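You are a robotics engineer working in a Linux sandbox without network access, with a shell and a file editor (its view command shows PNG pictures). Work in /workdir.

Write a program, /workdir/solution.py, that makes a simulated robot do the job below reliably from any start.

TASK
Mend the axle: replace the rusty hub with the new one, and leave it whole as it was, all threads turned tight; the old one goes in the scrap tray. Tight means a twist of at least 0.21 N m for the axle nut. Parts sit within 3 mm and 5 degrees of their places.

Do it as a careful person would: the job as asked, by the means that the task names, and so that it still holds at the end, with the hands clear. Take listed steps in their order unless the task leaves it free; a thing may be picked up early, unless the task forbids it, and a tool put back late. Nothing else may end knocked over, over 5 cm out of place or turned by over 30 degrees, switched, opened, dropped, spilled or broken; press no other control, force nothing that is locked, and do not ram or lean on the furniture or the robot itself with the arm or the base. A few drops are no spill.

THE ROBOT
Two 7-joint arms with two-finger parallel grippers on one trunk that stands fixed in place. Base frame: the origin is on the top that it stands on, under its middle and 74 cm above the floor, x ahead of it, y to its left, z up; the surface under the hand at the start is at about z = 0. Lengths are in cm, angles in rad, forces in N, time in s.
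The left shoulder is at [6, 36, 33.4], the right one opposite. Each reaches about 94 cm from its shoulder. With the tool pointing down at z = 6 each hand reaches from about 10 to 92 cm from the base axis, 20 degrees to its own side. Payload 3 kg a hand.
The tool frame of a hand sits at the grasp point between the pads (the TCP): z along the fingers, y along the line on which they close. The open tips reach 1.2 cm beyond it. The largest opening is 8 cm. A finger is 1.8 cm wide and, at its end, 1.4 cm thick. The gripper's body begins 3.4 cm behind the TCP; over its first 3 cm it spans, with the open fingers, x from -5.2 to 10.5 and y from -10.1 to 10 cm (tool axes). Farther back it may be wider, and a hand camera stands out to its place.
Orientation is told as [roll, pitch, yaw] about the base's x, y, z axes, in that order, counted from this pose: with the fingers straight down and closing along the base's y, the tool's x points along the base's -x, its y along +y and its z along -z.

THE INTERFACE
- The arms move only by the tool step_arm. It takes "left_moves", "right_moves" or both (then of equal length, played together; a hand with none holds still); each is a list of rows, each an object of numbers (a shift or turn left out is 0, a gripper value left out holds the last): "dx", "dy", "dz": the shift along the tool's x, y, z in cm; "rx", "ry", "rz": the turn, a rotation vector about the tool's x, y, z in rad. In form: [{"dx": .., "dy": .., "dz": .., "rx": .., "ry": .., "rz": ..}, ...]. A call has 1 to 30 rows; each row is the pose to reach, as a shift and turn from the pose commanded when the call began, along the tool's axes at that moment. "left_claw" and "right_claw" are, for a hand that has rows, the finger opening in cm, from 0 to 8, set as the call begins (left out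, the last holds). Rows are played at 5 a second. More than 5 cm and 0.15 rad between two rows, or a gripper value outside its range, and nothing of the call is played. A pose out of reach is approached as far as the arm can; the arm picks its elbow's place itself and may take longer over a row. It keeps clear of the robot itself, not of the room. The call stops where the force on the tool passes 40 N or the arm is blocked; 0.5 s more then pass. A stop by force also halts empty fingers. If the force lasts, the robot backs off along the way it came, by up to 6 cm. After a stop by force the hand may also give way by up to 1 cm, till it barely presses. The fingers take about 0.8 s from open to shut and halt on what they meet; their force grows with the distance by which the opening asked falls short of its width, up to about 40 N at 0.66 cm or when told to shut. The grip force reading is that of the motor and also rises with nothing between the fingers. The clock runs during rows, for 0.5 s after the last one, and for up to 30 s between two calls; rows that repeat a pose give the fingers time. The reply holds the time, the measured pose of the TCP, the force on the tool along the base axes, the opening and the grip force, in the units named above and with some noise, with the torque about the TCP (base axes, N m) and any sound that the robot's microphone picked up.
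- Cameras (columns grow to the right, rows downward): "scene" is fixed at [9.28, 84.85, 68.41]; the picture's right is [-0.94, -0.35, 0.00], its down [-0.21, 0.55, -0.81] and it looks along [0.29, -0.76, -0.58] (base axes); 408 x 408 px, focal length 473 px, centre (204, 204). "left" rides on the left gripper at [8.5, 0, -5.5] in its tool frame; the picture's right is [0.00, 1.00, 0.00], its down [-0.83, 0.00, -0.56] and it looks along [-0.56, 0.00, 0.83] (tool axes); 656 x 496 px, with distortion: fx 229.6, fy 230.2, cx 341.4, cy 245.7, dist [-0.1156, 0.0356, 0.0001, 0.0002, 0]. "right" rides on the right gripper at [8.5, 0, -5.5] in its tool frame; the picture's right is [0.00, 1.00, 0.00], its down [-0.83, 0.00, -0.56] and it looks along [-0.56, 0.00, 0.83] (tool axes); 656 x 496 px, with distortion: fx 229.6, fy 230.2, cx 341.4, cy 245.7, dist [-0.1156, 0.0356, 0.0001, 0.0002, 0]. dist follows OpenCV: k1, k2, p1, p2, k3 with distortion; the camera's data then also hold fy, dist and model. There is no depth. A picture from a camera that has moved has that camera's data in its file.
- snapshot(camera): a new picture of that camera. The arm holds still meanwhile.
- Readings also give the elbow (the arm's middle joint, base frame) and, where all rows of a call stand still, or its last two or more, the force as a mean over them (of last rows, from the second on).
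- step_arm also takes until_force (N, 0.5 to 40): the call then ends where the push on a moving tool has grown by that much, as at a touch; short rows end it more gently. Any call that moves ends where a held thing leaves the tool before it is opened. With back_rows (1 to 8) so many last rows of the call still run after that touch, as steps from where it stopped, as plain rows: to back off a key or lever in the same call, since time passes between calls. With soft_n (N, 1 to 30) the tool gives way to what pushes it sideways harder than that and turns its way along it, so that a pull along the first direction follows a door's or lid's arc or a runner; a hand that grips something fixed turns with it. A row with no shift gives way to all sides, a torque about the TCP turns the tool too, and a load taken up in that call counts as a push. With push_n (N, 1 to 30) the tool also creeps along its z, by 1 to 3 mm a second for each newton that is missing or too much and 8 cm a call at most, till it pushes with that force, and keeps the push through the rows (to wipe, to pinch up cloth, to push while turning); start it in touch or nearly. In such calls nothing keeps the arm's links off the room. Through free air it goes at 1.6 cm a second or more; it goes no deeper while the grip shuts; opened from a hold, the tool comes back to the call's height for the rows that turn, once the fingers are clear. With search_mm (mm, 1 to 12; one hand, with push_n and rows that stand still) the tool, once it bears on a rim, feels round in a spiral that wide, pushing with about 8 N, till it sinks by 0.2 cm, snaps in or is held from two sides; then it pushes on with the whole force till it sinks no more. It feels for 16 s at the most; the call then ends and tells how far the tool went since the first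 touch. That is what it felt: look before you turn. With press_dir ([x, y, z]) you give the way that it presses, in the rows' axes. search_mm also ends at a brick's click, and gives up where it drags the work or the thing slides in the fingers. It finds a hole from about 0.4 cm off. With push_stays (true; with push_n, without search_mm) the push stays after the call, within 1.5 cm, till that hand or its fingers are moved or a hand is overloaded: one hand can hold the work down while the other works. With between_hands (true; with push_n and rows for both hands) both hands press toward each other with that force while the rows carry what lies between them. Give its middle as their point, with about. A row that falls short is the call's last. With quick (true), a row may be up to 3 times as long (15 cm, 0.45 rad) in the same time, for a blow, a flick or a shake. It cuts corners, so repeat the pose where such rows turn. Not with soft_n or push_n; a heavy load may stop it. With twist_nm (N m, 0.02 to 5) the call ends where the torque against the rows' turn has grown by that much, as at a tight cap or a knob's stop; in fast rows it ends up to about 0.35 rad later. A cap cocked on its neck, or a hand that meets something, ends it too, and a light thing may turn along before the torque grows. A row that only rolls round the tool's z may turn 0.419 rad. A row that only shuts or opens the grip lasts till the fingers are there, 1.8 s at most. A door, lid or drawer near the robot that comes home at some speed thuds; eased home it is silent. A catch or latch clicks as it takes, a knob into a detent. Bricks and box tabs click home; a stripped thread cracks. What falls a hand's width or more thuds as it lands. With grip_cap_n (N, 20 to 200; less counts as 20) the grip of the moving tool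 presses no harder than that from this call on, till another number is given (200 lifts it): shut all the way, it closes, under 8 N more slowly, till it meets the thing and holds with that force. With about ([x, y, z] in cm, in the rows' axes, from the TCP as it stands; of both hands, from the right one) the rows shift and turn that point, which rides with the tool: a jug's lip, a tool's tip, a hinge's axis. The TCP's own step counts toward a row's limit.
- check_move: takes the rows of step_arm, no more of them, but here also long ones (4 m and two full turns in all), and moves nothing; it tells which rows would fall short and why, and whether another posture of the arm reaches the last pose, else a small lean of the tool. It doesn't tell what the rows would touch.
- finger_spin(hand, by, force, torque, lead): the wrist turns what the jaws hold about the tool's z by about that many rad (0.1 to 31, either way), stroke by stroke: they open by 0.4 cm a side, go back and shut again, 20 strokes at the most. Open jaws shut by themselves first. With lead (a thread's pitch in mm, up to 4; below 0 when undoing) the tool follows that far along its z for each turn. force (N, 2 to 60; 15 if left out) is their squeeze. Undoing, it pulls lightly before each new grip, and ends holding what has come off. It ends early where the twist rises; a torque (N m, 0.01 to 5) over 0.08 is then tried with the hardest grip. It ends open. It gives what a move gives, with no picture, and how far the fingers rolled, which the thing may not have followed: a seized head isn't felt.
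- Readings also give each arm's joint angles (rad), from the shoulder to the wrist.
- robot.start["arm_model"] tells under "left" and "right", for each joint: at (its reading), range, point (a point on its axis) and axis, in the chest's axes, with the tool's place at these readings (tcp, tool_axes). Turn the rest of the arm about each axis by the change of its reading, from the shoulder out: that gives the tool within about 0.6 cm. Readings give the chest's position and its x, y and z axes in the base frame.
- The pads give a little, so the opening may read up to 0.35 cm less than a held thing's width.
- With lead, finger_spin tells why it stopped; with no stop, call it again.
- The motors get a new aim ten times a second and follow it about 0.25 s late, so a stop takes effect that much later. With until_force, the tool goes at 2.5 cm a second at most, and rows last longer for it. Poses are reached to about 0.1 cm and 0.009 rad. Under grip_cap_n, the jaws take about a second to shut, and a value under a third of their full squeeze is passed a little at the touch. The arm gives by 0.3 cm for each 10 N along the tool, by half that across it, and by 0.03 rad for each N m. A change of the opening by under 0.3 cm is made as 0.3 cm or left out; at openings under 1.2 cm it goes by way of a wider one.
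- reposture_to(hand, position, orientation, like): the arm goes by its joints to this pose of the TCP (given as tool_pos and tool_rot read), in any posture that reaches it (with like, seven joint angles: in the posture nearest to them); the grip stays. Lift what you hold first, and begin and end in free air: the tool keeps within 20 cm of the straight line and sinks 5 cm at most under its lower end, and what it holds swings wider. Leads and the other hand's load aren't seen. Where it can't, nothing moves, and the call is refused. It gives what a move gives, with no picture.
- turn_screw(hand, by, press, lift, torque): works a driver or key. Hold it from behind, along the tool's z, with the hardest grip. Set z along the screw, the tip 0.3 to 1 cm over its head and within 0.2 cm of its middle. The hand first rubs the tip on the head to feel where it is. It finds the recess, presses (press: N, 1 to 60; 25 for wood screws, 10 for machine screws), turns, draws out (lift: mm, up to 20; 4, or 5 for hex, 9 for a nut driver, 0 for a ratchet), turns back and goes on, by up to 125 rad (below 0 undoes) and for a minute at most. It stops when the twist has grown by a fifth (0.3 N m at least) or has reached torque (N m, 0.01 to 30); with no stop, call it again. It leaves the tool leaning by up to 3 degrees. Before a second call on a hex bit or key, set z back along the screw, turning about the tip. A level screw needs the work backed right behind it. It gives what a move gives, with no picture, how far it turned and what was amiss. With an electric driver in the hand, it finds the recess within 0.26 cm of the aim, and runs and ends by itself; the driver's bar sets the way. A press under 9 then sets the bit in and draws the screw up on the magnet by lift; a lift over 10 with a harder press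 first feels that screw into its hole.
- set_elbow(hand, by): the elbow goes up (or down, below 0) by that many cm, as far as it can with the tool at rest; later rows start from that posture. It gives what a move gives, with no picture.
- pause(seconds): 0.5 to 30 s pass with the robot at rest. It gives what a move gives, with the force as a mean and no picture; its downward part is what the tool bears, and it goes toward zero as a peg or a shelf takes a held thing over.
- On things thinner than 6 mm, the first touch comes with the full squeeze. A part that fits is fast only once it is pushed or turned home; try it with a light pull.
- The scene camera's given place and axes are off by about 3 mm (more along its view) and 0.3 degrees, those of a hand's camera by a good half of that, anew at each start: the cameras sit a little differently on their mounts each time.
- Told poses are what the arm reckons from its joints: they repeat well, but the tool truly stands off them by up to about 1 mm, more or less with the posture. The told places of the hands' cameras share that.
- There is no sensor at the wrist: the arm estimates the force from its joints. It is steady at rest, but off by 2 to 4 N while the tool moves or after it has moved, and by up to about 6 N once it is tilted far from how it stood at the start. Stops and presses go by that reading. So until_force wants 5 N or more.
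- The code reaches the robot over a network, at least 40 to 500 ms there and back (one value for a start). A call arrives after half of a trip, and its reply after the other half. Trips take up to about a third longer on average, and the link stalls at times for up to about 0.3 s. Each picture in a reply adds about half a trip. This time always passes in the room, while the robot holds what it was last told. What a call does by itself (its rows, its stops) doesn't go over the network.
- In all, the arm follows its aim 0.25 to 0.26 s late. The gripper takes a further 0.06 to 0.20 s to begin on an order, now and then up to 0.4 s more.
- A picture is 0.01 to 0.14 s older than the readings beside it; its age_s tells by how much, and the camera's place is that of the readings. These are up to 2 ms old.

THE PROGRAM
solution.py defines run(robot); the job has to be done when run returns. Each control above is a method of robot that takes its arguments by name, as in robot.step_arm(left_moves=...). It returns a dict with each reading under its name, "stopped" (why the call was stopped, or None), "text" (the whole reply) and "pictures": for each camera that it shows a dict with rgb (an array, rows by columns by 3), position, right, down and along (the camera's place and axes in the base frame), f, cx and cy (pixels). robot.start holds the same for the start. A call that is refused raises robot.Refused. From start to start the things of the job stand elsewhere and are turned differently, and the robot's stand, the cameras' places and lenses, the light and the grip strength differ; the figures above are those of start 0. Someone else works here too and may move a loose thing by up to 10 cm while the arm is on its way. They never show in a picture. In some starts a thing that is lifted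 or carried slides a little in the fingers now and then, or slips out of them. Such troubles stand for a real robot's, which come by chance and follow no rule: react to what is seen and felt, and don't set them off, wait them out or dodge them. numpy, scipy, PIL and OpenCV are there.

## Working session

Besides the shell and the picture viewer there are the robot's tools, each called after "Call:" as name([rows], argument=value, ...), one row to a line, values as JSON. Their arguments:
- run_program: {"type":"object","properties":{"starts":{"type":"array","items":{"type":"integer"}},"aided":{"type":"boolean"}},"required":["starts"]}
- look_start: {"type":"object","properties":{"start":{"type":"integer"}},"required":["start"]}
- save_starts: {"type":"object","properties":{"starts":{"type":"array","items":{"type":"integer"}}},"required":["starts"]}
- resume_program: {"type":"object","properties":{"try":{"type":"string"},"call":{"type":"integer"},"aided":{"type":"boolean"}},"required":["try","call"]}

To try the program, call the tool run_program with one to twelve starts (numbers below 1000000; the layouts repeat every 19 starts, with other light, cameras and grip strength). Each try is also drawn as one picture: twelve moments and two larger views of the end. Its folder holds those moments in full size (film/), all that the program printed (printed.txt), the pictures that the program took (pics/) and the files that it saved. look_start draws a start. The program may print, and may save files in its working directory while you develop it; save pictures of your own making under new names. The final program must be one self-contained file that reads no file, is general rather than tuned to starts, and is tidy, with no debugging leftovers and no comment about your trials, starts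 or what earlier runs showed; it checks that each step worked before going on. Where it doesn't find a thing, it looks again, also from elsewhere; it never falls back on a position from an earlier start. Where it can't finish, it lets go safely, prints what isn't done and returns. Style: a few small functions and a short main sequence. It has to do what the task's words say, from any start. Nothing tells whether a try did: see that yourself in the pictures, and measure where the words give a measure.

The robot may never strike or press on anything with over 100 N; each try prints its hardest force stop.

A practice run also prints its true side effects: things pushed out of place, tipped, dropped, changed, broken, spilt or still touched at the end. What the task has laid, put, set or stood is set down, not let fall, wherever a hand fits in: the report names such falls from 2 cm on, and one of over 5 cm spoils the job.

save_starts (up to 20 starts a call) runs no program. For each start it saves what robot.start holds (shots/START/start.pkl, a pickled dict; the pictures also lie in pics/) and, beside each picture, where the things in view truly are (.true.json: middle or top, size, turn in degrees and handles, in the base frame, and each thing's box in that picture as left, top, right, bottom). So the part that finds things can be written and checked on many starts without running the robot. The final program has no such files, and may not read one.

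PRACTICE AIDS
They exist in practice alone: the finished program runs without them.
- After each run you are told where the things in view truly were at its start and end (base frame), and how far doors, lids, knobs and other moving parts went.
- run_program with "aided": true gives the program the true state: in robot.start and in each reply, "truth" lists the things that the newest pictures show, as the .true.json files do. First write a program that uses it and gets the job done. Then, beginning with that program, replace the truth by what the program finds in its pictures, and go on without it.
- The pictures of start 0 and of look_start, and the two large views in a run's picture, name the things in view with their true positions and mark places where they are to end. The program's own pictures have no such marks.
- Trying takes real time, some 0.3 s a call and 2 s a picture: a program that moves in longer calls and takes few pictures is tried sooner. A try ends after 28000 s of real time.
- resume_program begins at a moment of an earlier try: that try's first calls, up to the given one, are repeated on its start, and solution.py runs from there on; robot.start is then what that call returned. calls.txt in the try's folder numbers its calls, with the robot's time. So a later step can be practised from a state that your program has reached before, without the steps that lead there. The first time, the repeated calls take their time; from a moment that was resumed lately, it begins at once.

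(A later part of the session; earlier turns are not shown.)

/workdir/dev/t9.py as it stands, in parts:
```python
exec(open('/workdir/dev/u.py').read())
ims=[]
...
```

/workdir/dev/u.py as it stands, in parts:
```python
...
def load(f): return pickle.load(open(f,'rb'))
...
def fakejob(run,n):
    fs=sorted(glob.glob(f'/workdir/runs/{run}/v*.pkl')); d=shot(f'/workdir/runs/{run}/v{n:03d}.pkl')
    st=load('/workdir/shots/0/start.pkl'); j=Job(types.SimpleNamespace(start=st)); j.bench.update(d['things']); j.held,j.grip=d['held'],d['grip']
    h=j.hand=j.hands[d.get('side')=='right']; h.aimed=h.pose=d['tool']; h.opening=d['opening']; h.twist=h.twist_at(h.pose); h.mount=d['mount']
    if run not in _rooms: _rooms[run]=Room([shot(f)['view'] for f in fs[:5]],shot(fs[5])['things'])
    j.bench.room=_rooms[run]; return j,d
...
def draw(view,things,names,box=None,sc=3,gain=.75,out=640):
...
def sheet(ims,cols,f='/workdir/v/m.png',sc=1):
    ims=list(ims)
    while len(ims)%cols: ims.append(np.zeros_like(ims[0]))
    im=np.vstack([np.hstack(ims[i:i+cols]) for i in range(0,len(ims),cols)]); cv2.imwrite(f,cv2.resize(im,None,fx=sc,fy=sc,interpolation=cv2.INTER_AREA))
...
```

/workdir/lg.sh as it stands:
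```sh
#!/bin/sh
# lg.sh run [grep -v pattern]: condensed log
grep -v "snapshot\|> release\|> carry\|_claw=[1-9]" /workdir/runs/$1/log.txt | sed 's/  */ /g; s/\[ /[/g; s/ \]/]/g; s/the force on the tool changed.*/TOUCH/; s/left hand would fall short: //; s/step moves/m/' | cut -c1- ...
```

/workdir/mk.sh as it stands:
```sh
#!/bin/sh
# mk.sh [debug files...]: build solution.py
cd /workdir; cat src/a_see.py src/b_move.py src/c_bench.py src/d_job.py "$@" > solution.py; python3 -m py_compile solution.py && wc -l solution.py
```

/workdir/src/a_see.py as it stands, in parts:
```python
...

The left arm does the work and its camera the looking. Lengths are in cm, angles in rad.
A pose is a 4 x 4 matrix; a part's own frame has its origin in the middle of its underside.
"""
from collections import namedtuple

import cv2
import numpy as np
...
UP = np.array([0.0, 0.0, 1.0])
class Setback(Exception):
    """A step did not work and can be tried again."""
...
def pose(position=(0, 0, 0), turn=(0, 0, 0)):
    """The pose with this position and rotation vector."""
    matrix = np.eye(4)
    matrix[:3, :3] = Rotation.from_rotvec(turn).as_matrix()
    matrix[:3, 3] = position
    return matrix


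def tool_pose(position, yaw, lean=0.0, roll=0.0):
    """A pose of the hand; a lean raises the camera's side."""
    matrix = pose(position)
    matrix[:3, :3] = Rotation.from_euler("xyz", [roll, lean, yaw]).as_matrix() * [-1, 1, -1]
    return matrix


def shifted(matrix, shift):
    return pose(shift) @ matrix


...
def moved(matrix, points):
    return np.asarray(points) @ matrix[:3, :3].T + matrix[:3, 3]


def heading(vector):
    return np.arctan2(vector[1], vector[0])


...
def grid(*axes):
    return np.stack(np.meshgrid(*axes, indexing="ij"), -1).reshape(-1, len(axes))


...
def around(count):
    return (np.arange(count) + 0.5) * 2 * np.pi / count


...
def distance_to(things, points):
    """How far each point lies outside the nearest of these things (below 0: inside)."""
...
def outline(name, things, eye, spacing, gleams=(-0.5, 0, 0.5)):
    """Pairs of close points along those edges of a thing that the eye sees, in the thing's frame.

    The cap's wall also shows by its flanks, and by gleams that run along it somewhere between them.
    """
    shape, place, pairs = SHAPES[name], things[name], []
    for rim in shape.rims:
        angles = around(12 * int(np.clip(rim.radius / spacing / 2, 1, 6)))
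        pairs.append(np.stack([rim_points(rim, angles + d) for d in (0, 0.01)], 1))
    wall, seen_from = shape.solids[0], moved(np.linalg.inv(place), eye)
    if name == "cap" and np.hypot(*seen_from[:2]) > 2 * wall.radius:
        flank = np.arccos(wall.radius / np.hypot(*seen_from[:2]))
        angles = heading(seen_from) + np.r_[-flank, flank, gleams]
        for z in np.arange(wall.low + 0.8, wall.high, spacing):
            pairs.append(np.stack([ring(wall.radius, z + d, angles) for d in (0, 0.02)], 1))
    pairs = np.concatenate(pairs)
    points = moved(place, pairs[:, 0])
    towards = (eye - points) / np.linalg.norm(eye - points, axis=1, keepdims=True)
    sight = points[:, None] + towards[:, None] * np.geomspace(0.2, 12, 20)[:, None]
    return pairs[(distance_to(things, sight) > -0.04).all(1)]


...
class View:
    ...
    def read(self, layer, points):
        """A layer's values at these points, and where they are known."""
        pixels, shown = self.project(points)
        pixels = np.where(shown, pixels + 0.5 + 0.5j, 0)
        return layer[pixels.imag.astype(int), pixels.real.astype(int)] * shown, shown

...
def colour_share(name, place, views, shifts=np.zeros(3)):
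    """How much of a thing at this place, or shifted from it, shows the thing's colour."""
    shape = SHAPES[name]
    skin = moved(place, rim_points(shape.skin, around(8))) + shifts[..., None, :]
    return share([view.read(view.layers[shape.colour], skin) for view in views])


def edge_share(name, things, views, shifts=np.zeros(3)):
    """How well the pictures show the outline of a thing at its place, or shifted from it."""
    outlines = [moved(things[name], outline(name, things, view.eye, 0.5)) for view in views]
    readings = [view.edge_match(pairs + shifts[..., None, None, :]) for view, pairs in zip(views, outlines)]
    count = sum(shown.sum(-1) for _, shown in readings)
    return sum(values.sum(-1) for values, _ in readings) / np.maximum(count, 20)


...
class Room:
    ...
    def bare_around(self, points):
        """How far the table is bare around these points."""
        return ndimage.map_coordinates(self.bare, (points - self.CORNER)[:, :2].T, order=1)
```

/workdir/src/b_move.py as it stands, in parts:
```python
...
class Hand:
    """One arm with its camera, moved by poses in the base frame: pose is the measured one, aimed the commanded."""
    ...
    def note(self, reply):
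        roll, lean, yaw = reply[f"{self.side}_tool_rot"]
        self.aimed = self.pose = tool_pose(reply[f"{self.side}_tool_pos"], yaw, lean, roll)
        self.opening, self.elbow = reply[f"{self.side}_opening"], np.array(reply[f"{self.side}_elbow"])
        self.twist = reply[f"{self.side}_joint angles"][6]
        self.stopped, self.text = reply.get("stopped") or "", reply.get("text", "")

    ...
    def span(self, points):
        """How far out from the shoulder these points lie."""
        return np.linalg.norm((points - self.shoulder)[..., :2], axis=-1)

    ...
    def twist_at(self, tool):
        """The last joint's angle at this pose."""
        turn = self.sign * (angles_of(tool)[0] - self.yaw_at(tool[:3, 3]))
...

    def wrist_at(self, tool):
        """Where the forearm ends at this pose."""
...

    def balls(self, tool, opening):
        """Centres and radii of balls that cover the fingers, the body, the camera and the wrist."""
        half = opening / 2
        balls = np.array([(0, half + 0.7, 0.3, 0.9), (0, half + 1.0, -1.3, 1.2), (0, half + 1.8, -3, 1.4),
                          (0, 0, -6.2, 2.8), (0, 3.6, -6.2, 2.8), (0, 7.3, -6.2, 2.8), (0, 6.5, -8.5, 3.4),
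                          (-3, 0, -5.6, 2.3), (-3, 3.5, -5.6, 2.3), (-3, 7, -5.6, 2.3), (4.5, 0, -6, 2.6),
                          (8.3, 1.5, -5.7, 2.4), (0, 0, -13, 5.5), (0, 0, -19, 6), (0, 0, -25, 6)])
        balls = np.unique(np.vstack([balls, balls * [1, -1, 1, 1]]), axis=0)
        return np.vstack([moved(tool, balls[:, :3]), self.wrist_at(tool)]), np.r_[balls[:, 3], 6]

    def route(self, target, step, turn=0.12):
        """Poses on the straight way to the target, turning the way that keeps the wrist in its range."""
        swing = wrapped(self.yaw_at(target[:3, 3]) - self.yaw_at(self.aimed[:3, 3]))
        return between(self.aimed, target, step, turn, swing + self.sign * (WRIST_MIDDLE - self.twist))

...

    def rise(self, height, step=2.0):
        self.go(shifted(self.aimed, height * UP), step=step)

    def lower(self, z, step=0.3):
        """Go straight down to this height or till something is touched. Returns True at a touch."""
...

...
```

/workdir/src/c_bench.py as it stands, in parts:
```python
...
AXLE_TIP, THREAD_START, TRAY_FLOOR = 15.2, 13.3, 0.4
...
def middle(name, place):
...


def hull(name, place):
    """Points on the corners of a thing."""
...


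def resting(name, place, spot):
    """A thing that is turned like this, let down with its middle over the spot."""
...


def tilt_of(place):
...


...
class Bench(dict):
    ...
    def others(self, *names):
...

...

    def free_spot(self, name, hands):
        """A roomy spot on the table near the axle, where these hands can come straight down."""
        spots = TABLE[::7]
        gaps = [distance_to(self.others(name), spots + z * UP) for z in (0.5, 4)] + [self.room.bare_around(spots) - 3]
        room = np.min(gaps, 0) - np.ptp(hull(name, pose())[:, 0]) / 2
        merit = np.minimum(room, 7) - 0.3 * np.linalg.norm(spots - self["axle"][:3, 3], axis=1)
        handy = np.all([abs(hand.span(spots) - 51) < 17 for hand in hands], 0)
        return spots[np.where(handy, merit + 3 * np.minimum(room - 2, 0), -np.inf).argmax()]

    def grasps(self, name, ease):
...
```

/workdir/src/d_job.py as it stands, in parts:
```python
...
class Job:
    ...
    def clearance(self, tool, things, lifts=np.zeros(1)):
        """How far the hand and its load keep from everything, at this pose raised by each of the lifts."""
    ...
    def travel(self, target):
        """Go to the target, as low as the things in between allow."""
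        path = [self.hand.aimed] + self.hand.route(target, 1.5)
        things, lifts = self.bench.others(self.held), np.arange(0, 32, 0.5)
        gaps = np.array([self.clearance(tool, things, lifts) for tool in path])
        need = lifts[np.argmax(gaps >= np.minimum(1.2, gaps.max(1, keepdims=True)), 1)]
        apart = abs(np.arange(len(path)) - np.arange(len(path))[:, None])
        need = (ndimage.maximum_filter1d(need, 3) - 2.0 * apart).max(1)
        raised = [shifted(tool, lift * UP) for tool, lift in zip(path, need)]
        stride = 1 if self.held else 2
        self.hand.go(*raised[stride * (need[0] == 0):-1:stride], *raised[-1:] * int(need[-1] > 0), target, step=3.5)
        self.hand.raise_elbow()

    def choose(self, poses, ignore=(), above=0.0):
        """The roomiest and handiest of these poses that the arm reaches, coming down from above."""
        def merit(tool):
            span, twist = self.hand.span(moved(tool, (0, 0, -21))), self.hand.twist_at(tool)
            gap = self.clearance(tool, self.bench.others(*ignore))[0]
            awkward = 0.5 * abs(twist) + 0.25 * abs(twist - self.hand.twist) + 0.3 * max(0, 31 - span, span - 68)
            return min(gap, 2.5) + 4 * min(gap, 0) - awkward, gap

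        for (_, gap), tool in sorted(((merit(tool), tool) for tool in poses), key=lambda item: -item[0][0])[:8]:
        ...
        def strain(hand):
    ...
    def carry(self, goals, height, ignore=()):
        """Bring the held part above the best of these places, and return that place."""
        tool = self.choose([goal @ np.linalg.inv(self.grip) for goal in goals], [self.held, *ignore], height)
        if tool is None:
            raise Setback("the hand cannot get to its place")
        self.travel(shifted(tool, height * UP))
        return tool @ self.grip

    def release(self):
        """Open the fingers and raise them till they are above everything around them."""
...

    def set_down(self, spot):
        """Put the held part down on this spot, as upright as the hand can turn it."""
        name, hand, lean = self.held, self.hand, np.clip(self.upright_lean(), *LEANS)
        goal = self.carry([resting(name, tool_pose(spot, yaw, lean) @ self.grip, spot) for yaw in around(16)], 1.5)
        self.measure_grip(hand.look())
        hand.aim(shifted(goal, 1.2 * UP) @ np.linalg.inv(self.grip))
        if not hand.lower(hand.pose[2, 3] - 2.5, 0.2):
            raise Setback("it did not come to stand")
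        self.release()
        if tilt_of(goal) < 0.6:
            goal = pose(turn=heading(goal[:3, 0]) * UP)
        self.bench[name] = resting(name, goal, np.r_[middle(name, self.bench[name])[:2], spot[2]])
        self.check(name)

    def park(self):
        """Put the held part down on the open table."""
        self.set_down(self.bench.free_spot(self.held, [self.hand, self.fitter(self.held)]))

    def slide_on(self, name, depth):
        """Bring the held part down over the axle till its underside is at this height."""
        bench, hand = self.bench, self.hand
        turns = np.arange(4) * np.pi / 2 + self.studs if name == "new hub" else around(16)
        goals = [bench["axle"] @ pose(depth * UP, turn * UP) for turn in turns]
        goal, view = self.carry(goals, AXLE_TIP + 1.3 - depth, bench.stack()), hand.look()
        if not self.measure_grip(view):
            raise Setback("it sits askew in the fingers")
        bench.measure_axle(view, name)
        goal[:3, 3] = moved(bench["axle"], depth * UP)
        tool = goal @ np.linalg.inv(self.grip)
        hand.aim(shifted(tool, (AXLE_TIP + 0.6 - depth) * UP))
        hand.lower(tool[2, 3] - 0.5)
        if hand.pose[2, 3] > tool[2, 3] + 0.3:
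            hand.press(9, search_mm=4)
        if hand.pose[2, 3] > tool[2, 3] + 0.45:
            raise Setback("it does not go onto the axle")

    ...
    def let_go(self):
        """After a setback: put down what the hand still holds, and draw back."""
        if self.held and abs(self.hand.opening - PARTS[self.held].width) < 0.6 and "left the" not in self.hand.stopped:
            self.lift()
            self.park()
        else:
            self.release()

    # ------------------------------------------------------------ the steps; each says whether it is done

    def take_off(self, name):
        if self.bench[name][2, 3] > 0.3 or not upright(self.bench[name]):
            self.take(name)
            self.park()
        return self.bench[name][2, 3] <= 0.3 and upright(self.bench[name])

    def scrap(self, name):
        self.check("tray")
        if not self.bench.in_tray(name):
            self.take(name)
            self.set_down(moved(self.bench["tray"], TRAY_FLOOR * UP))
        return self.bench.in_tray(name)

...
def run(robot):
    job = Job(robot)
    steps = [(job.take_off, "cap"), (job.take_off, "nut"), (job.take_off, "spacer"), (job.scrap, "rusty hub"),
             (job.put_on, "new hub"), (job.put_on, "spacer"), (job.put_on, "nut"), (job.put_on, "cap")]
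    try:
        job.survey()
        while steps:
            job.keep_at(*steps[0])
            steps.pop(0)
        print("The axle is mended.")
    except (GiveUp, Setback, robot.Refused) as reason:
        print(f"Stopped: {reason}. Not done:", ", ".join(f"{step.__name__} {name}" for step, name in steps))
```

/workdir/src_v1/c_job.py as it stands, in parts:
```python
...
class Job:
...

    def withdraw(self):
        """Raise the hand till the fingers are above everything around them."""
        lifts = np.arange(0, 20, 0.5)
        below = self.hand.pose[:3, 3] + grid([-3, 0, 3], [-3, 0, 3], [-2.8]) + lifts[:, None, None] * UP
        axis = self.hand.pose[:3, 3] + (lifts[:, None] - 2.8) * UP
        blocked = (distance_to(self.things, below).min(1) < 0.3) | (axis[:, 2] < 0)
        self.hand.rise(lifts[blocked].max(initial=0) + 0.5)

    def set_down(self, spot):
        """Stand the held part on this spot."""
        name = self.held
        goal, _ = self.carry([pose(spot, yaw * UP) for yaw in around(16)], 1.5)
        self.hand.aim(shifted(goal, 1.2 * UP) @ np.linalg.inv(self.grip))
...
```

```bash
cd /workdir; cp -r src src_v2; python3 - <<'E'
import re
def sub(f,a,b):
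    s=open(f).read(); assert s.count(a)==1,(f,a,s.count(a)); open(f,'w').write(s.replace(a,b))
B='src/b_move.py'; C='src/c_bench.py'; D='src/d_job.py'; A='src/a_see.py'
sub(A,"The left arm does the work and its camera the looking. Lengths","One arm works at a time, guided by its own camera. Lengths")
sub(A,"""    The cap's wall also shows by its flanks, and by gleams that run along it somewhere between them.""","""    The cap's wall also shows by its flanks and, where it faces up, by gleams that run along it.""")
sub(A,"np.r_[-flank, flank, gleams]","np.r_[-flank, flank, gleams * int(abs(place[2, 2]) < 0.5)]")
sub(B,"""        self.twist = reply[f"{self.side}_joint angles"][6]
""","""        self.joints = np.array(reply[f"{self.side}_joint angles"])
""")
sub(B,"WRIST_MIDDLE - self.twist))","WRIST_MIDDLE - self.joints[6]))")
sub(B,"""    def balls(self, tool, opening):""",'''    def strain(self, tool):
        """How awkward a pose is: the elbow folded or stretched, the wrist straight, or the hand far round."""
        arm, twist = self.wrist_at(tool) - self.shoulder, self.twist_at(tool)
        reach, outward = np.linalg.norm(arm), arm[:2] / np.linalg.norm(arm[:2])
        slope = np.arcsin(arm[2] / reach) - np.arccos(np.clip((reach ** 2 + 475) / (78.6 * reach), -1, 1)) - 0.21
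        bend = tool[:3, 2] @ np.r_[np.sin(slope) * outward, -np.cos(slope)]
        return (0.3 * max(0, 28 - reach, reach - 64) + 4 * max(0, 0.3 - bend)
                + 0.5 * abs(twist) + 0.25 * abs(twist - self.joints[6]))

    def balls(self, tool, opening):''')
sub(B,"""    def rise(self, height, step=2.0):""",'''    def untangle(self):
        """If the arm has wound itself up, take a plain posture high above the table."""
        if abs(self.joints[2]) > 1.4 or abs(self.joints[4]) > 1.9:
            self.rise(max(42 - self.pose[2, 3], 0.1), step=4.0)
            self.note(self.robot.reposture_to(hand=self.side, position=[48, 36 * self.sign, 42],
                                              orientation=[0, 0, 0], like=[0, -0.2, 0, 2.1, 0, 1.25, 0]))

    def rise(self, height, step=2.0):''')
sub(D,'''        """Go to the target, as low as the things in between allow."""
''','''        """Go to the target, as low as the things in between allow."""
        self.hand.untangle()
''')
sub(D,"""            span, twist = self.hand.span(moved(tool, (0, 0, -21))), self.hand.twist_at(tool)
            gap = self.clearance(tool, self.bench.others(*ignore))[0]
            awkward = 0.5 * abs(twist) + 0.25 * abs(twist - self.hand.twist) + 0.3 * max(0, 31 - span, span - 68)
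            return min(gap, 2.5) + 4 * min(gap, 0) - awkward, gap
""","""            gap = self.clearance(tool, self.bench.others(*ignore))[0]
            return min(gap, 2.5) + 4 * min(gap, 0) - self.hand.strain(tool), gap
""")
sub(C,'''    def free_spot(self, name, hands):
        """A roomy spot on the table near the axle, where these hands can come straight down."""''','''    def free_spots(self, name, hands):
        """A few roomy spots on the table near the axle, where these hands can come straight down."""''')
sub(C,"""        handy = np.all([abs(hand.span(spots) - 51) < 17 for hand in hands], 0)
        return spots[np.where(handy, merit + 3 * np.minimum(room - 2, 0), -np.inf).argmax()]
""","""        merit += 3 * np.minimum(room - 2, 0) + np.minimum(spots[:, 0] - 28, 0)
        for hand in hands:
            merit += np.minimum(13 - abs(hand.span(spots) - 53), 0)
        for _ in range(4):
            best = spots[merit.argmax()]
            merit[np.linalg.norm(spots - best, axis=1) < 8] = -np.inf
            yield best
""")
sub(D,'''        """Bring the held part above the best of these places, and return that place."""
        tool = self.choose([goal @ np.linalg.inv(self.grip) for goal in goals], [self.held, *ignore], height)
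        if tool is None:
            raise Setback("the hand cannot get to its place")
        self.travel(shifted(tool, height * UP))
        return tool @ self.grip
''','''        """Bring the held part above the best place in the first group of goals that has one. Returns that place."""
        for group in goals:
            tool = self.choose([goal @ np.linalg.inv(self.grip) for goal in group], [self.held, *ignore], height)
            if tool is not None:
                self.travel(shifted(tool, height * UP))
                return tool @ self.grip
        raise Setback("the hand cannot get to its place")
''')
sub(D,'''    def set_down(self, spot):
        """Put the held part down on this spot, as upright as the hand can turn it."""''','''    def set_down(self, spots):
        """Put the held part down on one of these spots, as upright as the hand can turn it."""''')
sub(D,"""        goal = self.carry([resting(name, tool_pose(spot, yaw, lean) @ self.grip, spot) for yaw in around(16)], 1.5)
""","""        goal = self.carry([[resting(name, tool_pose(spot, yaw, lean) @ self.grip, spot) for yaw in around(16)]
                           for spot in spots], 1.5)
""")
sub(D,"""        if tilt_of(goal) < 0.6:
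            goal = pose(turn=heading(goal[:3, 0]) * UP)
        self.bench[name] = resting(name, goal, np.r_[middle(name, self.bench[name])[:2], spot[2]])
""","""        spot = np.r_[middle(name, self.bench[name])[:2], hull(name, goal)[:, 2].min()]
        self.bench[name] = resting(name, goal if tilt_of(goal) > 0.6 else pose(turn=heading(goal[:3, 0]) * UP), spot)
""")
sub(D,"self.set_down(self.bench.free_spot(self.held,","self.set_down(self.bench.free_spots(self.held,")
sub(D,"self.carry(goals, AXLE_TIP","self.carry([goals], AXLE_TIP")
sub(D,"""self.set_down(moved(self.bench["tray"], TRAY_FLOOR * UP))""","""self.set_down([moved(self.bench["tray"], TRAY_FLOOR * UP)])""")
sub(D,"""    # ------------------------------------------------------------ the steps;""",'''    def withdraw(self):
        """Put down whatever the hand still holds, here if nowhere else, and leave the work."""
        if self.held:
            with suppress(GiveUp, Setback, self.robot.Refused):
                self.let_go()
        with suppress(Setback, self.robot.Refused):
            if self.held:
                self.hand.lower(1.0)
                self.release()
            self.hand.rise(max(26 - self.hand.pose[2, 3], 0.1))

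    # ------------------------------------------------------------ the steps;''')
sub(D,"""for step, name in steps))
""","""for step, name in steps))
    job.withdraw()
""")
sub(A,"from collections import namedtuple\n","from collections import namedtuple\nfrom contextlib import suppress\n")
s=open('dev/u.py').read().replace("h.twist=h.twist_at(h.pose)","h.joints=np.r_[np.zeros(6),h.twist_at(h.pose)]"); open('dev/u.py','w').write(s)
E
./mk.sh src/z_debug.py; cat > dev/t10.py <<'E'
exec(open('/workdir/dev/u.py').read())
j,d=fakejob('024_start1',16+1) if 0 else (None,None)
st=load('/workdir/shots/0/start.pkl'); h=Hand(types.SimpleNamespace(start=st),'left')
for p,lean,yaw,q6 in (([50.54,.49,4.21],-.4,-.98,-.1),([50.16,-.91,9.04],0,.51,.6),([50.18,-.85,7.36],-.4,-1.76,.3),([29.98,8.88,21.04],0,-2.49,.7),([49.07,1.07,7.29],.9,-.97,1.8)):
    tool=tool_pose(p,yaw,lean); arm=h.wrist_at(tool)-h.shoulder; reach=np.linalg.norm(arm); outward=arm[:2]/np.linalg.norm(arm[:2])
    slope=np.arcsin(arm[2]/reach)-np.arccos(np.clip((reach**2+475)/(78.6*reach),-1,1))-.21
    print(round(reach,1),round(np.arcsin(tool[:3,2]@np.r_[np.sin(slope)*outward,-np.cos(slope)]),2),q6,round(h.strain(tool),2))
E
python3 dev/t10.py
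```

```text
1116 solution.py
43.1 -0.14 -0.1 1.9
48.9 0.56 0.6 0.98
46.0 0.24 0.3 0.97
28.7 0.71 0.7 1.16
66.0 1.31 1.8 0.76
```

Call:
run_program(starts=[47,41,40,46], aided=true)

```text
start 47: the program ran to its end; ended at 658 s after 203 calls; force stops 0; side effects: none; picture: runs/025_start47/film.png
truly, at the start (base frame, cm): new hub middle [33.5, 40.9, 2.6], turned 100.0 degrees; dust cap middle [30.0, 19.0, 13.7], turned -90.0 degrees; rusty hub middle [30.0, 19.0, 8.8], turned -90.0 degrees; wheel hub leaflet middle [56.3, 30.8, 13.3], turned -89.0 degrees
truly, at the end (base frame, cm): new hub middle [30.0, 19.0, 8.8], turned 0.0 degrees; axle nut middle [30.0, 19.0, 13.0], turned -148.0 degrees; dust cap middle [30.0, 19.0, 13.7], turned -82.0 degrees; rusty hub middle [20.0, -10.3, 3.0], turned -79.0 degrees; scrap tray top [19.9, -10.1, 0.4], turned -121.0 degrees; wheel hub leaflet middle [56.3, 30.8, 13.3], turned -89.0 degrees; scrap tray middle [19.9, -10.1, 1.8], turned -121.0 degrees
The axle is mended.

start 41: the program crashed; ended at 299 s after 76 calls; force stops 0; side effects: none; picture: runs/025_start41/film.png
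truly, at the start (base frame, cm): new hub middle [24.3, 32.6, 2.6], turned -122.0 degrees; dust cap middle [30.0, 9.0, 13.7], turned -90.0 degrees; rusty hub middle [30.0, 9.0, 8.8], turned -90.0 degrees; scrap tray top [41.4, -12.4, 0.4], turned -96.0 degrees; wheel hub leaflet middle [52.3, 32.9, 13.3], turned -85.0 degrees; scrap tray middle [41.4, -12.4, 1.8], turned -96.0 degrees; rust loosener can middle [63.0, -34.0, 11.0], turned -110.0 degrees
truly, at the end (base frame, cm): new hub middle [24.3, 32.6, 2.6], turned -122.0 degrees; axle nut middle [27.7, -3.5, 0.7], turned 26.0 degrees; dust cap middle [43.1, 3.1, 2.2], turned -124.0 degrees; scrap tray top [41.4, -12.4, 0.4], turned -96.0 degrees; wheel hub leaflet middle [52.3, 32.9, 13.3], turned -85.0 degrees
nut: it is no longer there
Traceback (most recent call last):
  File "solution.py", line 1115, in run
    try: _run(_Robot(robot))
         ~~~~^^^^^^^^^^^^^^^
  File "solution.py", line 1042, in run
    job.keep_at(*steps[0])
    ~~~~~~~~~~~^^^^^^^^^^^
  File "solution.py", line 1027, in keep_at
    if step(name):
       ~~~~^^^^^^
  File "solution.py", line 1097, in g
    try: r = f(self, *a, **k)
             ~^^^^^^^^^^^^^^^
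  File "solution.py", line 990, in take_off
    self.take(name)
    ~~~~~~~~~^^^^^^
  File "solution.py", line 1097, in g
    try: r = f(self, *a, **k)
             ~^^^^^^^^^^^^^^^
  File "solution.py", line 879, in take
    self.reach_for(name)
    ~~~~~~~~~~~~~~^^^^^^
  File "solution.py", line 866, in reach_for
    self.travel(shifted(tool, height * UP))
    ~~~~~~~~~~~^^^^^^^^^^^^^^^^^^^^^^^^^^^^
  File "solution.py", line 1097, in g
    try: r = f(self, *a, **k)
             ~^^^^^^^^^^^^^^^
  File "solution.py", line 710, in travel
    self.hand.untangle()
    ~~~~~~~~~~~~~~~~~~^^
  File "solution.py", line 470, in untangle
    self.note(self.robot.reposture_to(hand=self.side, position=[48, 36 * self.sign, 42],
              ~~~~~~~~~~~~~~~~~~~~~~~^^^^^^^^^^^^^^^^^^^^^^^^^^^^^^^^^^^^^^^^^^^^^^^^^^^
  File "solution.py", line 1079, in call
    _log(k[:4] + ('R' if sd == 'right' else ''), *[f"{q[-5:]}={v:.3g}" for q, v in o.items()], np.array(r[sd + '_tool_pos']), np.array(r[sd + '_tool_rot']), 'F', np.array(r[sd + '_wrist_force']).round(), 'op', r[sd + '_opening'], *(['q', np.array(r[sd + '_joint angles']).round(1)] if k != 'step_arm' or len(a.get(sd + '_moves', [])) > 12 else []), (r['stopped'] or '').split('hand): ')[-1][:60], *ex)
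                                                              ^^^^^^^
TypeError: unsupported format string passed to list.__format__

start 40: the program ran to its end; ended at 432 s after 173 calls; force stops 0; side effects: none; picture: runs/025_start40/film.png
truly, at the start (base frame, cm): new hub middle [39.6, 33.0, 2.6], turned -24.0 degrees; dust cap middle [35.0, 9.0, 13.7], turned -90.0 degrees; rusty hub middle [35.0, 9.0, 8.8], turned -90.0 degrees; scrap tray top [42.3, -19.9, 0.4], turned -56.0 degrees; wheel hub leaflet middle [62.2, 38.3, 13.3], turned -91.0 degrees; scrap tray middle [42.3, -19.9, 1.8], turned -56.0 degrees
truly, at the end (base frame, cm): new hub middle [35.0, 9.0, 8.8], turned -90.0 degrees; thrust spacer middle [35.0, 9.0, 11.9], turned -83.0 degrees; axle nut middle [31.0, -2.6, 1.5], turned -83.0 degrees; dust cap middle [51.9, 3.5, 2.2], turned -101.0 degrees; rusty hub middle [42.4, -20.0, 3.0], turned -79.0 degrees; scrap tray top [42.3, -19.9, 0.4], turned -56.0 degrees; scrap tray middle [42.3, -19.9, 1.8], turned -56.0 degrees; wheel hub leaflet middle [62.2, 38.3, 13.3], turned -91.0 degrees
nut: it slipped out of the fingers
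Stopped: no hand can get at the nut. Not done: put_on nut, put_on cap

start 46: the program ran to its end; ended at 149 s after 131 calls; force stops 0; side effects: none; picture: runs/025_start46/film.png
truly, at the start (base frame, cm): new hub middle [17.5, 20.6, 2.6], turned 36.0 degrees; dust cap middle [35.0, 14.0, 13.7], turned -90.0 degrees; rusty hub middle [35.0, 14.0, 8.8], turned -90.0 degrees; scrap tray top [32.5, -15.8, 0.4], turned -91.0 degrees; wheel hub leaflet middle [61.5, 40.9, 13.3], turned -83.0 degrees; rust loosener can middle [68.0, -29.0, 11.0], turned -110.0 degrees
truly, at the end (base frame, cm): new hub middle [17.5, 20.6, 2.6], turned 36.0 degrees; thrust spacer middle [35.0, 14.0, 11.9], turned -90.0 degrees; axle nut middle [35.0, 14.0, 13.0], turned -90.0 degrees; dust cap middle [52.0, 7.0, 2.2], turned -101.0 degrees; rusty hub middle [35.0, 14.0, 8.8], turned -90.0 degrees; scrap tray top [32.5, -15.8, 0.4], turned -91.0 degrees; scrap tray middle [32.5, -15.8, 1.8], turned -91.0 degrees; wheel hub leaflet middle [61.5, 40.9, 13.3], turned -83.0 degrees
nut: it is no longer there
nut: it is no longer there
nut: it is no longer there
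nut: it is no longer there
nut: it is no longer there
nut: it is no longer there
nut: it is no longer there
nut: it is no longer there
nut: it is no longer there
nut: it is no longer there
Stopped: it did not work in several tries. Not done: take_off nut, take_off spacer, scrap rusty hub, put_on new hub, put_on spacer, put_on nut, put_on cap
```

```bash
cd /workdir; sed -i 's/for q, v in a.items() if q not in (.press_dir., .hand., .force., .lead.)/for q, v in a.items() if q not in ("press_dir", "hand", "force", "lead", "position", "orientation", "like")/' src/z_debug.py; grep -c '"like"' src/z_debug.py; ./lg.sh 025_start46 150 | sed -n 1,60p; echo ======; ./lg.sh 025_start41 190 | tail -42
```

```text
1
 0 0.0 > survey 
 1 4.2 m=18 [56.24 40.64 41.13] [0. 0. 0.] F [-1. -0. 0.] op 8.0 
 2 6.1 m=7 [47.91 45.05 35.98] [-0. 0.6 0.2] F [0. -0. 2.] op 8.0 
 4 8.4 m=8 [50.03 19.99 35.97] [-0. 0.6 -0.3] F [-1. 1. -1.] op 8.0 
 6 11.1 m=10 [44.94 -12.02 35.93] [0. 0.6 -0.8] F [-1. 1. -1.] op 8.0 
 8 13.5 m=8 [26.03 5.04 36.04] [-0. 0.6 -1.] F [0. -0. -0.] op 8.0 
 10 15.8 m=8 [29.93 30.01 36.08] [0. 0.61 -0.2] F [0. 0. 0.] op 8.0 
 11 15.8 refine tray 0.94 [32.5 -15.72 0.13] tilt 0->0
 11 15.8 refine rusty hub 0.40 [35.08 14.12 8.76] tilt 0->0
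 11 15.8 refine new hub 0.71 [17.53 20.77 2.57] tilt 0->0
 11 15.8 > take_off cap 
 11 15.8 > take cap at [35.08 14.12 13.7] yaw -2 tilt 0 ERR [0.08 0.12 0.] true tilt 0 yaw -90.0
 11 15.8 > calibrate 
 12 23.8 m=9 [35.12 14.1 21.09] [0. 0.55 -0.65] F [-1. 0. 1.] op 8.0 
 14 27.1 m=13 [35.08 14.15 21.04] [0. 0. 0.56] F [-0. -0. 1.] op 8.0 q [0.2 -0.4 0.5 2.8 0.3 0.7 1.] 
 16 32.7 m=24 [35.08 14.11 21.02] [0. 0. -2.29] F [-1. -0. 1.] op 8.0 q [0.7 -0.4 -0. 2.8 -0. 0.7 -1.6] 
 17 34.1 m=4 [35.08 14.1 21.01] [0. 0. -2.64] F [-0. -0. 1.] op 8.0 
 19 36.8 m=10 [35.11 14.11 20.99] [0. 0. -1.64] F [-0. -1. 1.] op 8.0 
 21 39.5 m=10 [35.1 14.13 20.97] [0. 0. -0.65] F [-0. -0. 0.] op 8.0 
 22 39.5 axle [35.01 14.03 -0.07] [-0.07 -0.09 -0.07] [0.14 0. -0.03 -0. -0. 0.]
 25 42.3 m=3 [34.95 14.07 18.97] [0. 0. -0.79] F [-1. -0. 1.] op 7.5 
 26 42.3 axle [35.02 14.02 -0.06] [0.02 -0.01 0.01] 
 26 42.3 measure cap True m=0.67 at [35.03 14.01 13.6] yaw -0 tilt 0 ERR [0.03 0.01 -0.1] true tilt 0 yaw -90.0
 27 43.5 m=2 [35.11 14. 18.88] [0. 0. -0.79] F [-0. -1. 1.] op 7.5 
 28 46.5 m=12 force=8 [35.04 14. 14.11] [0. 0. -0.79] F [1. -1. 0.] op 7.5 
 29 46.5 axle [35.04 14.04 -0.05] [0.02 0.02 0.01] 
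 29 46.5 measure cap True m=0.79 at [35.05 14.03 13.61] yaw -0 tilt 0 ERR [0.05 0.03 -0.09] true tilt 0 yaw -90.0
 30 48.4 m=1 _claw=0 [35.02 13.97 14.12] [0. 0. -0.79] F [1. -0. 1.] op 4.53 
 31 50.6 m=8 [35.05 13.99 15.11] [0. 0. -0.79] F [-0. 0. -2.] op 4.53 heard: pop
 32 52.0 m=4 [35.03 14.03 19.25] [0. 0. -0.79] F [-1. 0. -1.] op 4.53 
 32 52.0 > set_down cap 
 34 56.3 m=18 [52.06 6.93 4.22] [0. -0.01 -0.98] F [-0. -0. 0.] op 4.53 q [0.4 0.5 0.1 2.2 -0.2 0.4 -0.3] 
 35 56.3 grip cap True e=0.83 change [0.01 0.01 -0.03 -0. -0. 0.] at [52.08 6.97 3.75] yaw -11 tilt 0 ERR [0.08 -0.03 -0.05] true tilt 1 yaw -101.0
 36 57.4 m=2 [51.95 6.9 3.84] [-0.01 -0.01 -0.98] F [-0. 0. 0.] op 4.53 
 37 59.5 m=14 force=8 [51.99 6.96 2.68] [-0.01 -0.01 -0.98] F [1. 0. 0.] op 4.53 q [0.4 0.6 0.1 2.2 -0.2 0.4 -0.3] TOUCH
 39 61.9 m=4 [51.97 6.95 7.67] [-0.01 -0.01 -0.98] F [0. -0. -1.] op 6.14 
 39 61.9 > check cap 
 40 61.9 measure cap True m=0.77 at [52.01 6.98 2.13] yaw -11 tilt 0 ERR [0.01 -0.02 -0.07] true tilt 0 yaw -101.0
 40 61.9 < take_off cap True at [52.01 6.98 2.13] yaw -11 tilt 0 ERR [0.01 -0.02 -0.07] true tilt 0 yaw -101.0 cpu 7
 40 61.9 > take_off nut 
 40 61.9 > take nut at [35.04 14.04 12.95] yaw -0 tilt 0
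 43 65.8 m=9 [35.03 14.08 18.4] [-0. -0. -0.53] F [1. -1. 0.] op 5.83 
 44 65.8 axle [35.02 14.03 -0.04] [-0.02 -0.01 0.] 
 44 65.8 measure nut True m=0.63 at [35.01 14.03 12.97] yaw -30 tilt 0 ERR [0.01 0.03 -0.03] true tilt 0 yaw -90.0
 45 67.8 m=6 [35.01 14.08 18.36] [0. 0. -0.01] F [-1. -0. 1.] op 5.83 
 46 70.8 m=12 force=8 [35. 14.05 13.7] [0. 0. -0.01] F [-1. 0. 1.] op 5.83 
 47 70.8 axle [35.05 14.04 -0.02] [0.03 0.01 0.03] 
 47 70.8 measure nut False m=0.42 at [35.03 14.05 12.99] yaw -29 tilt 0 ERR [0.03 0.05 -0.01] true tilt 0 yaw -90.0
 47 70.8 SETBACK it is no longer there
 47 70.8 > let_go 
 49 73.4 m=4 [34.99 14.07 18.65] [0. 0. -0.01] F [-0. -0. -0.] op 7.44 
 49 73.4 > check nut 
 50 73.4 measure nut True m=0.72 at [34.98 14.04 13.02] yaw -30 tilt 0 ERR [-0.02 0.04 0.02] true tilt 0 yaw -90.0
 50 73.4 > take_off nut 
 50 73.4 > take nut at [34.98 14.04 13.02] yaw -30 tilt 0 ERR [-0.02 0.04 0.02] true tilt 0 yaw -90.0
 53 75.6 m=2 [35.02 14.07 18.4] [0. 0. -0.] F [1. 1. 1.] op 5.83 
 54 75.6 axle [35.04 14.05 -0.02] [-0.01 0.01 0.] 
 54 75.6 measure nut True m=0.69 at [34.96 14.05 13.07] yaw -31 tilt 0 ERR [-0.04 0.05 0.07] true tilt 0 yaw -90.0
 55 76.8 m=2 [34.94 14.05 18.44] [0. 0. -0.01] F [1. 1. 1.] op 5.83 
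 56 79.7 m=12 force=8 [34.94 14.03 13.82] [0. 0. -0.01] F [0. -1. 2.] op 5.83 
======
 40 62.9 > take_off nut 
 40 62.9 > take nut at [29.97 8.93 13.03] yaw -0 tilt 0
 43 67.7 m=13 [29.95 8.92 18.41] [0. 0. -0.53] F [-1. -2. -1.] op 5.84 q [0.5 -0.3 0.4 2.8 0.2 0.6 0.2] 
 44 67.7 axle [29.95 8.93 0.05] [-0.01 -0.01 0.02] 
 44 67.7 measure nut True m=0.71 at [29.92 8.95 13.1] yaw -30 tilt 0 ERR [-0.08 -0.05 0.1] true tilt 0 yaw -90.0
 45 69.8 m=6 [29.98 8.94 18.51] [0. 0. -0.] F [-1. 0. -0.] op 5.84 
 46 72.8 m=12 force=8 [29.92 8.97 13.9] [0. 0. -0.01] F [-2. 1. 1.] op 5.84 
 47 72.8 axle [29.98 8.93 0.06] [0.02 0. 0.01] 
 47 72.8 measure nut False m=0.41 at [29.94 8.95 13.11] yaw -30 tilt 0 ERR [-0.06 -0.05 0.11] true tilt 0 yaw -90.0
 47 72.8 SETBACK it is no longer there
 47 72.8 > let_go 
 49 75.5 m=4 [29.9 8.95 18.38] [0. 0. -0.01] F [-2. -0. 0.] op 7.44 
 49 75.5 > check nut 
 50 75.5 measure nut True m=0.74 at [29.87 8.95 13.15] yaw -30 tilt 0 ERR [-0.13 -0.05 0.15] true tilt 0 yaw -90.0
 50 75.5 > take_off nut 
 50 75.5 > take nut at [29.87 8.95 13.15] yaw -30 tilt 0 ERR [-0.13 -0.05 0.15] true tilt 0 yaw -90.0
 53 79.4 m=10 [29.87 8.95 18.39] [0. 0. -1.04] F [-2. 1. 1.] op 5.84 
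 54 79.4 axle [29.95 8.91 0.07] [-0.03 -0.01 0.02] 
 54 79.4 measure nut True m=0.55 at [29.9 8.99 13.21] yaw -30 tilt 0 ERR [-0.1 -0.01 0.21] true tilt 0 yaw -90.0
 55 82.5 m=11 force=8 [29.87 8.97 13.92] [0. 0. -1.04] F [-1. -0. 1.] op 5.84 
 56 82.5 axle [29.97 8.92 0.04] [0.02 0. -0.03] 
 56 82.5 measure nut True m=0.51 at [29.92 9. 13.14] yaw -31 tilt 0 ERR [-0.08 -0. 0.14] true tilt 0 yaw -90.0
 57 83.8 m=2 [30.01 9.01 13.8] [-0.01 0. -1.06] F [-2. -0. 0.] op 5.84 
 59 153.1 fing by=-25 [29.99 8.96 14.13] [-0.01 -0. 1.57] F [-1. -0. -1.] op 4.56 q [-0.1 -0.3 1.1 2.8 0.5 0.5 2.1] fingers rolled: -15.184
 60 215.2 fing by=-25 [30.01 9.02 14.37] [0.01 -0. 1.58] F [-1. -0. -1.] op 4.56 q [-0.1 -0.3 1. 2.8 0.5 0.5 2.1] fingers rolled: -12.566
 61 276.1 fing by=-25 [29.97 8.99 15.06] [0.01 0.01 1.58] F [-2. 0. -2.] op 2.96 q [-0.1 -0.3 1.1 2.8 0.6 0.6 2.] it has come off its thread and is still held fingers rolled: -12.566
 62 278.3 m=8 [30. 8.99 16.09] [0.01 0.01 1.58] F [-2. -0. -1.] op 2.96 
 63 279.3 m=2 [29.96 8.98 17.95] [0.01 0.01 1.58] F [-2. -0. -1.] op 2.96 
 63 279.3 > set_down nut 
 65 283.7 m=18 [27.45 -3.42 2.9] [-0. -0.01 0.99] F [-0. -0. -0.] op 2.92 q [-1.1 -0.6 2.4 2.4 1. 0.5 1.3] 
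 66 285.1 set_ by=20 [27.42 -3.41 2.87] [-0. -0.01 0.98] F [-0. 1. -1.] op 2.92 q [-1.6 -0.4 2.8 2.5 0.5 0.3 1.7] 
 67 285.1 grip nut True e=0.77 change [0.05 0.07 0.01 -0. 0. 0.] at [27.39 -3.48 2.19] yaw 86 tilt 0 ERR [-0.11 -0.08 0.09] true tilt 0 yaw 26.0
 68 286.3 m=2 [27.58 -3.48 2.55] [0.01 -0.01 0.98] F [-0. 0. -1.] op 2.92 
 69 288.6 m=14 force=8 [27.61 -3.49 1.47] [0.01 -0.01 0.98] F [-1. -0. 1.] op 2.92 q [-1.5 -0.5 2.7 2.5 0.8 0.3 1.5] TOUCH
 71 290.9 m=3 [27.52 -3.44 4.97] [0.01 -0.01 0.98] F [-2. -0. 1.] op 4.52 
 71 290.9 > check nut 
 72 290.9 measure nut True m=0.82 at [27.61 -3.51 0.76] yaw 86 tilt 0 ERR [-0.09 -0.01 0.06] true tilt 0 yaw 26.0
 72 290.9 < take_off nut True at [27.61 -3.51 0.76] yaw 86 tilt 0 ERR [-0.09 -0.01 0.06] true tilt 0 yaw 26.0 cpu 9
 72 290.9 > take_off spacer 
 72 290.9 > take spacer at [29.97 8.92 11.89] yaw 0 tilt 0 ERR [-0.03 -0.08 -0.01] true tilt 0 yaw -90.0
 75 295.7 m=11 [27.53 -3.38 41.98] [0. -0.01 0.98] F [-2. -0. 0.] op 6.32 
 76 298.6 END cpu 8.549280695
```

```bash
cd /workdir; ./lg.sh 025_start40 190 | tail -32
```

```text
154 397.3 m=7 [32.48 -4.04 26.04] [-0. 0.6 -0.98] F [-3. 2. 1.] op 1.61 
155 397.3 refine nut 0.06 [41.38 7. 2.3] tilt 90->90
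155 397.3 refine nut 0.24 [37.99 -10.51 1.5] tilt 90->89
155 397.3 refine nut 0.36 [30.63 -1.74 1.52] tilt 90->89
155 397.3 refine nut 0.14 [36.84 -12.98 1.74] tilt 90->94
155 397.3 refine nut 0.02 [30.75 7.01 2.31] tilt 90->90
155 397.3 > look_closely nut 
157 400.0 m=7 [32. -3.88 10.36] [0. 0.6 -0.99] F [-1. 4. 1.] op 1.61 
158 400.0 refine nut 0.32 [31.46 -2.7 1.6] tilt 46->45
158 400.0 refine nut 0.37 [30.65 -2.69 1.56] tilt 46->49
158 400.0 refine nut 0.30 [30.59 -3. 1.67] tilt 46->44
158 400.0 refine nut 0.51 [30.92 -2.38 1.68] tilt 90->86
158 400.0 refine nut 0.53 [31.03 -2.55 1.72] tilt 90->89
158 400.0 refine nut 0.52 [30.89 -2.48 1.51] tilt 90->91
158 400.0 < look_closely nut True at [31.03 -2.55 1.72] yaw -73 tilt 89 ERR [0.03 0.05 0.22] true tilt 90 yaw -83.0 cpu 14
158 400.0 < find nut None at [31.03 -2.55 1.72] yaw -73 tilt 89 ERR [0.03 0.05 0.22] true tilt 90 yaw -83.0 cpu 14
158 400.0 > put_on nut 
158 400.0 > take nut at [31.03 -2.55 1.72] yaw -73 tilt 89 ERR [0.03 0.05 0.22] true tilt 90 yaw -83.0
159 406.4 m=24 [32.03 54.98 44.99] [-0. 0.05 0.56] F [-1. 1. 1.] op 1.61 q [-0.5 -0.7 -0.1 2.4 -0.1 1.5 0.] 
160 407.6 m=3 [32.04 60.01 47.96] [-0. 0. 0.7] F [-2. 2. 2.] op 1.61 
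160 407.6 > calibrate 
161 413.0 stepR moves=24 [34.8 6.34 22.06] [-0. 0.53 0.93] F [-0. -0. -1.] op 8.01 q [0.8 0.3 0.2 1.9 -0. 1.5 0.1] 
162 414.0 stepR moves=2 [35. 8.97 20.91] [0.01 0.55 1.] F [-1. -1. -2.] op 8.01 
164 417.3 stepR moves=13 [35.01 9.07 21.01] [0. 0. -0.2] F [-1. 1. -1.] op 8.01 q [0.9 0.1 0. 2.2 -0. 0.8 1.2] 
166 422.9 stepR moves=24 [35.06 9.02 21.04] [-0. -0. 2.64] F [0. 1. -2.] op 8.01 q [0.7 0.1 0.3 2.2 -0.1 0.8 -1.6] 
167 424.2 stepR moves=4 [35.04 9.04 21.02] [-0. -0. 3.] F [-1. 1. -3.] op 8.01 
169 426.9 stepR moves=10 [35.06 9.05 21.02] [0. -0. 2.] F [-1. 1. -1.] op 8.01 
171 429.6 stepR moves=10 [35.06 9.04 21.02] [0. 0. 0.99] F [-1. 0. -2.] op 8.01 
172 429.6 axle [35.14 8.89 -0.01] [0.06 -0.17 -0.02] [-0.09 -0.11 0.2 -0. -0. 0.]
172 429.6 SETBACK no hand can get at the nut
173 431.5 stepR moves=4 [35.08 9.11 26.03] [0. 0. 1.] F [-1. 2. -1.] op 8.01 
173 431.5 END cpu 14.850309957
```

```bash
cd /workdir; ./lg.sh 025_start40 170 | grep -n -B12 -A3 "slipped" | head -30; cat > dev/t11.py <<'E'
exec(open('/workdir/dev/u.py').read())
ims=[]
for run,n in (('025_start46',47),('025_start41',47)):
    j,d=fakejob(run,n); ims.append(draw(d['view'],j.bench,['nut'],sc=4,out=440))
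    t=j.bench; print([ (round(edge_share('nut',t,[d['view']]),2)), colour_share('nut',t['nut'],[d['view']])])
for run,n in (('025_start41',56),('025_start40',158)):
    j,d=fakejob(run,n); b=j.bench
    g=grid(np.arange(80,-8,-.2),np.arange(55,-33,-.2),[0.])
    im=np.uint8(np.clip(b.room.bare_around(g)*20,0,255)).reshape(440,440); im=cv2.cvtColor(im,cv2.COLOR_GRAY2BGR)
    im[(distance_to(b,g+[0,0,.3])<0).reshape(440,440)]=(0,0,255); ims.append(im)
sheet(ims,4)
E
python3 dev/t11.py
```

```text
150-137 380.9 > put_on nut 
151-137 380.9 > take nut at [29.54 -6.47 0.69] yaw -26 tilt 0 ERR [0.04 0.03 -0.01] true tilt 0 yaw -86.0
152-140 384.9 m=11 [29.56 -6.44 4.46] [0. 0. -0.98] F [-1. 2. 2.] op 5.82 
153-141 385.9 set_ by=20 [29.59 -6.47 4.49] [-0. 0. -0.98] F [-3. 2. 4.] op 5.82 q [0.6 0.5 0.4 2.4 -0.5 0.4 0.5] 
154-142 385.9 measure nut True m=0.91 at [29.52 -6.46 0.7] yaw -26 tilt 0 ERR [0.02 0.04 -0.] true tilt 0 yaw -86.0
155-143 387.0 m=2 [29.59 -6.43 4.47] [0. -0.01 -0.98] F [-2. 4. 4.] op 5.82 
156-144 389.2 m=8 force=8 [29.54 -6.43 1.42] [0. -0.01 -0.98] F [-2. 5. 3.] op 5.82 
157-145 389.2 measure nut True m=0.88 at [29.52 -6.46 0.71] yaw -26 tilt 0 ERR [0.02 0.04 0.01] true tilt 0 yaw -86.0
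158-146 390.5 m=1 _claw=0 [29.54 -6.43 1.41] [0. -0.01 -0.98] F [-2. 5. 3.] op 2.94 
159-147 391.5 m=2 [29.55 -6.42 2.87] [0. -0.01 -0.98] F [-2. 3. 2.] op 2.96 
160-147 391.5 > slide_on nut 
161-149 393.0 m=17 [31.14 -1.92 7.94] [0. -0.01 -0.92] F [-2. 0. 3.] op 0.0 q [0.4 0.3 0.5 2.5 -0.4 0.4 0.4] the held thing left the tool; the commanded pose is now the 
162:149 393.0 SETBACK it slipped out of the fingers
163-149 393.0 > let_go nut 
164-151 395.1 m=3 [31.14 -1.9 10.95] [0. -0.01 -0.92] F [-2. 3. 1.] op 1.61 
165-151 395.1 > check nut 
[np.float64(0.83), np.float64(0.25)]
[np.float64(0.81), np.float64(0.25)]
```

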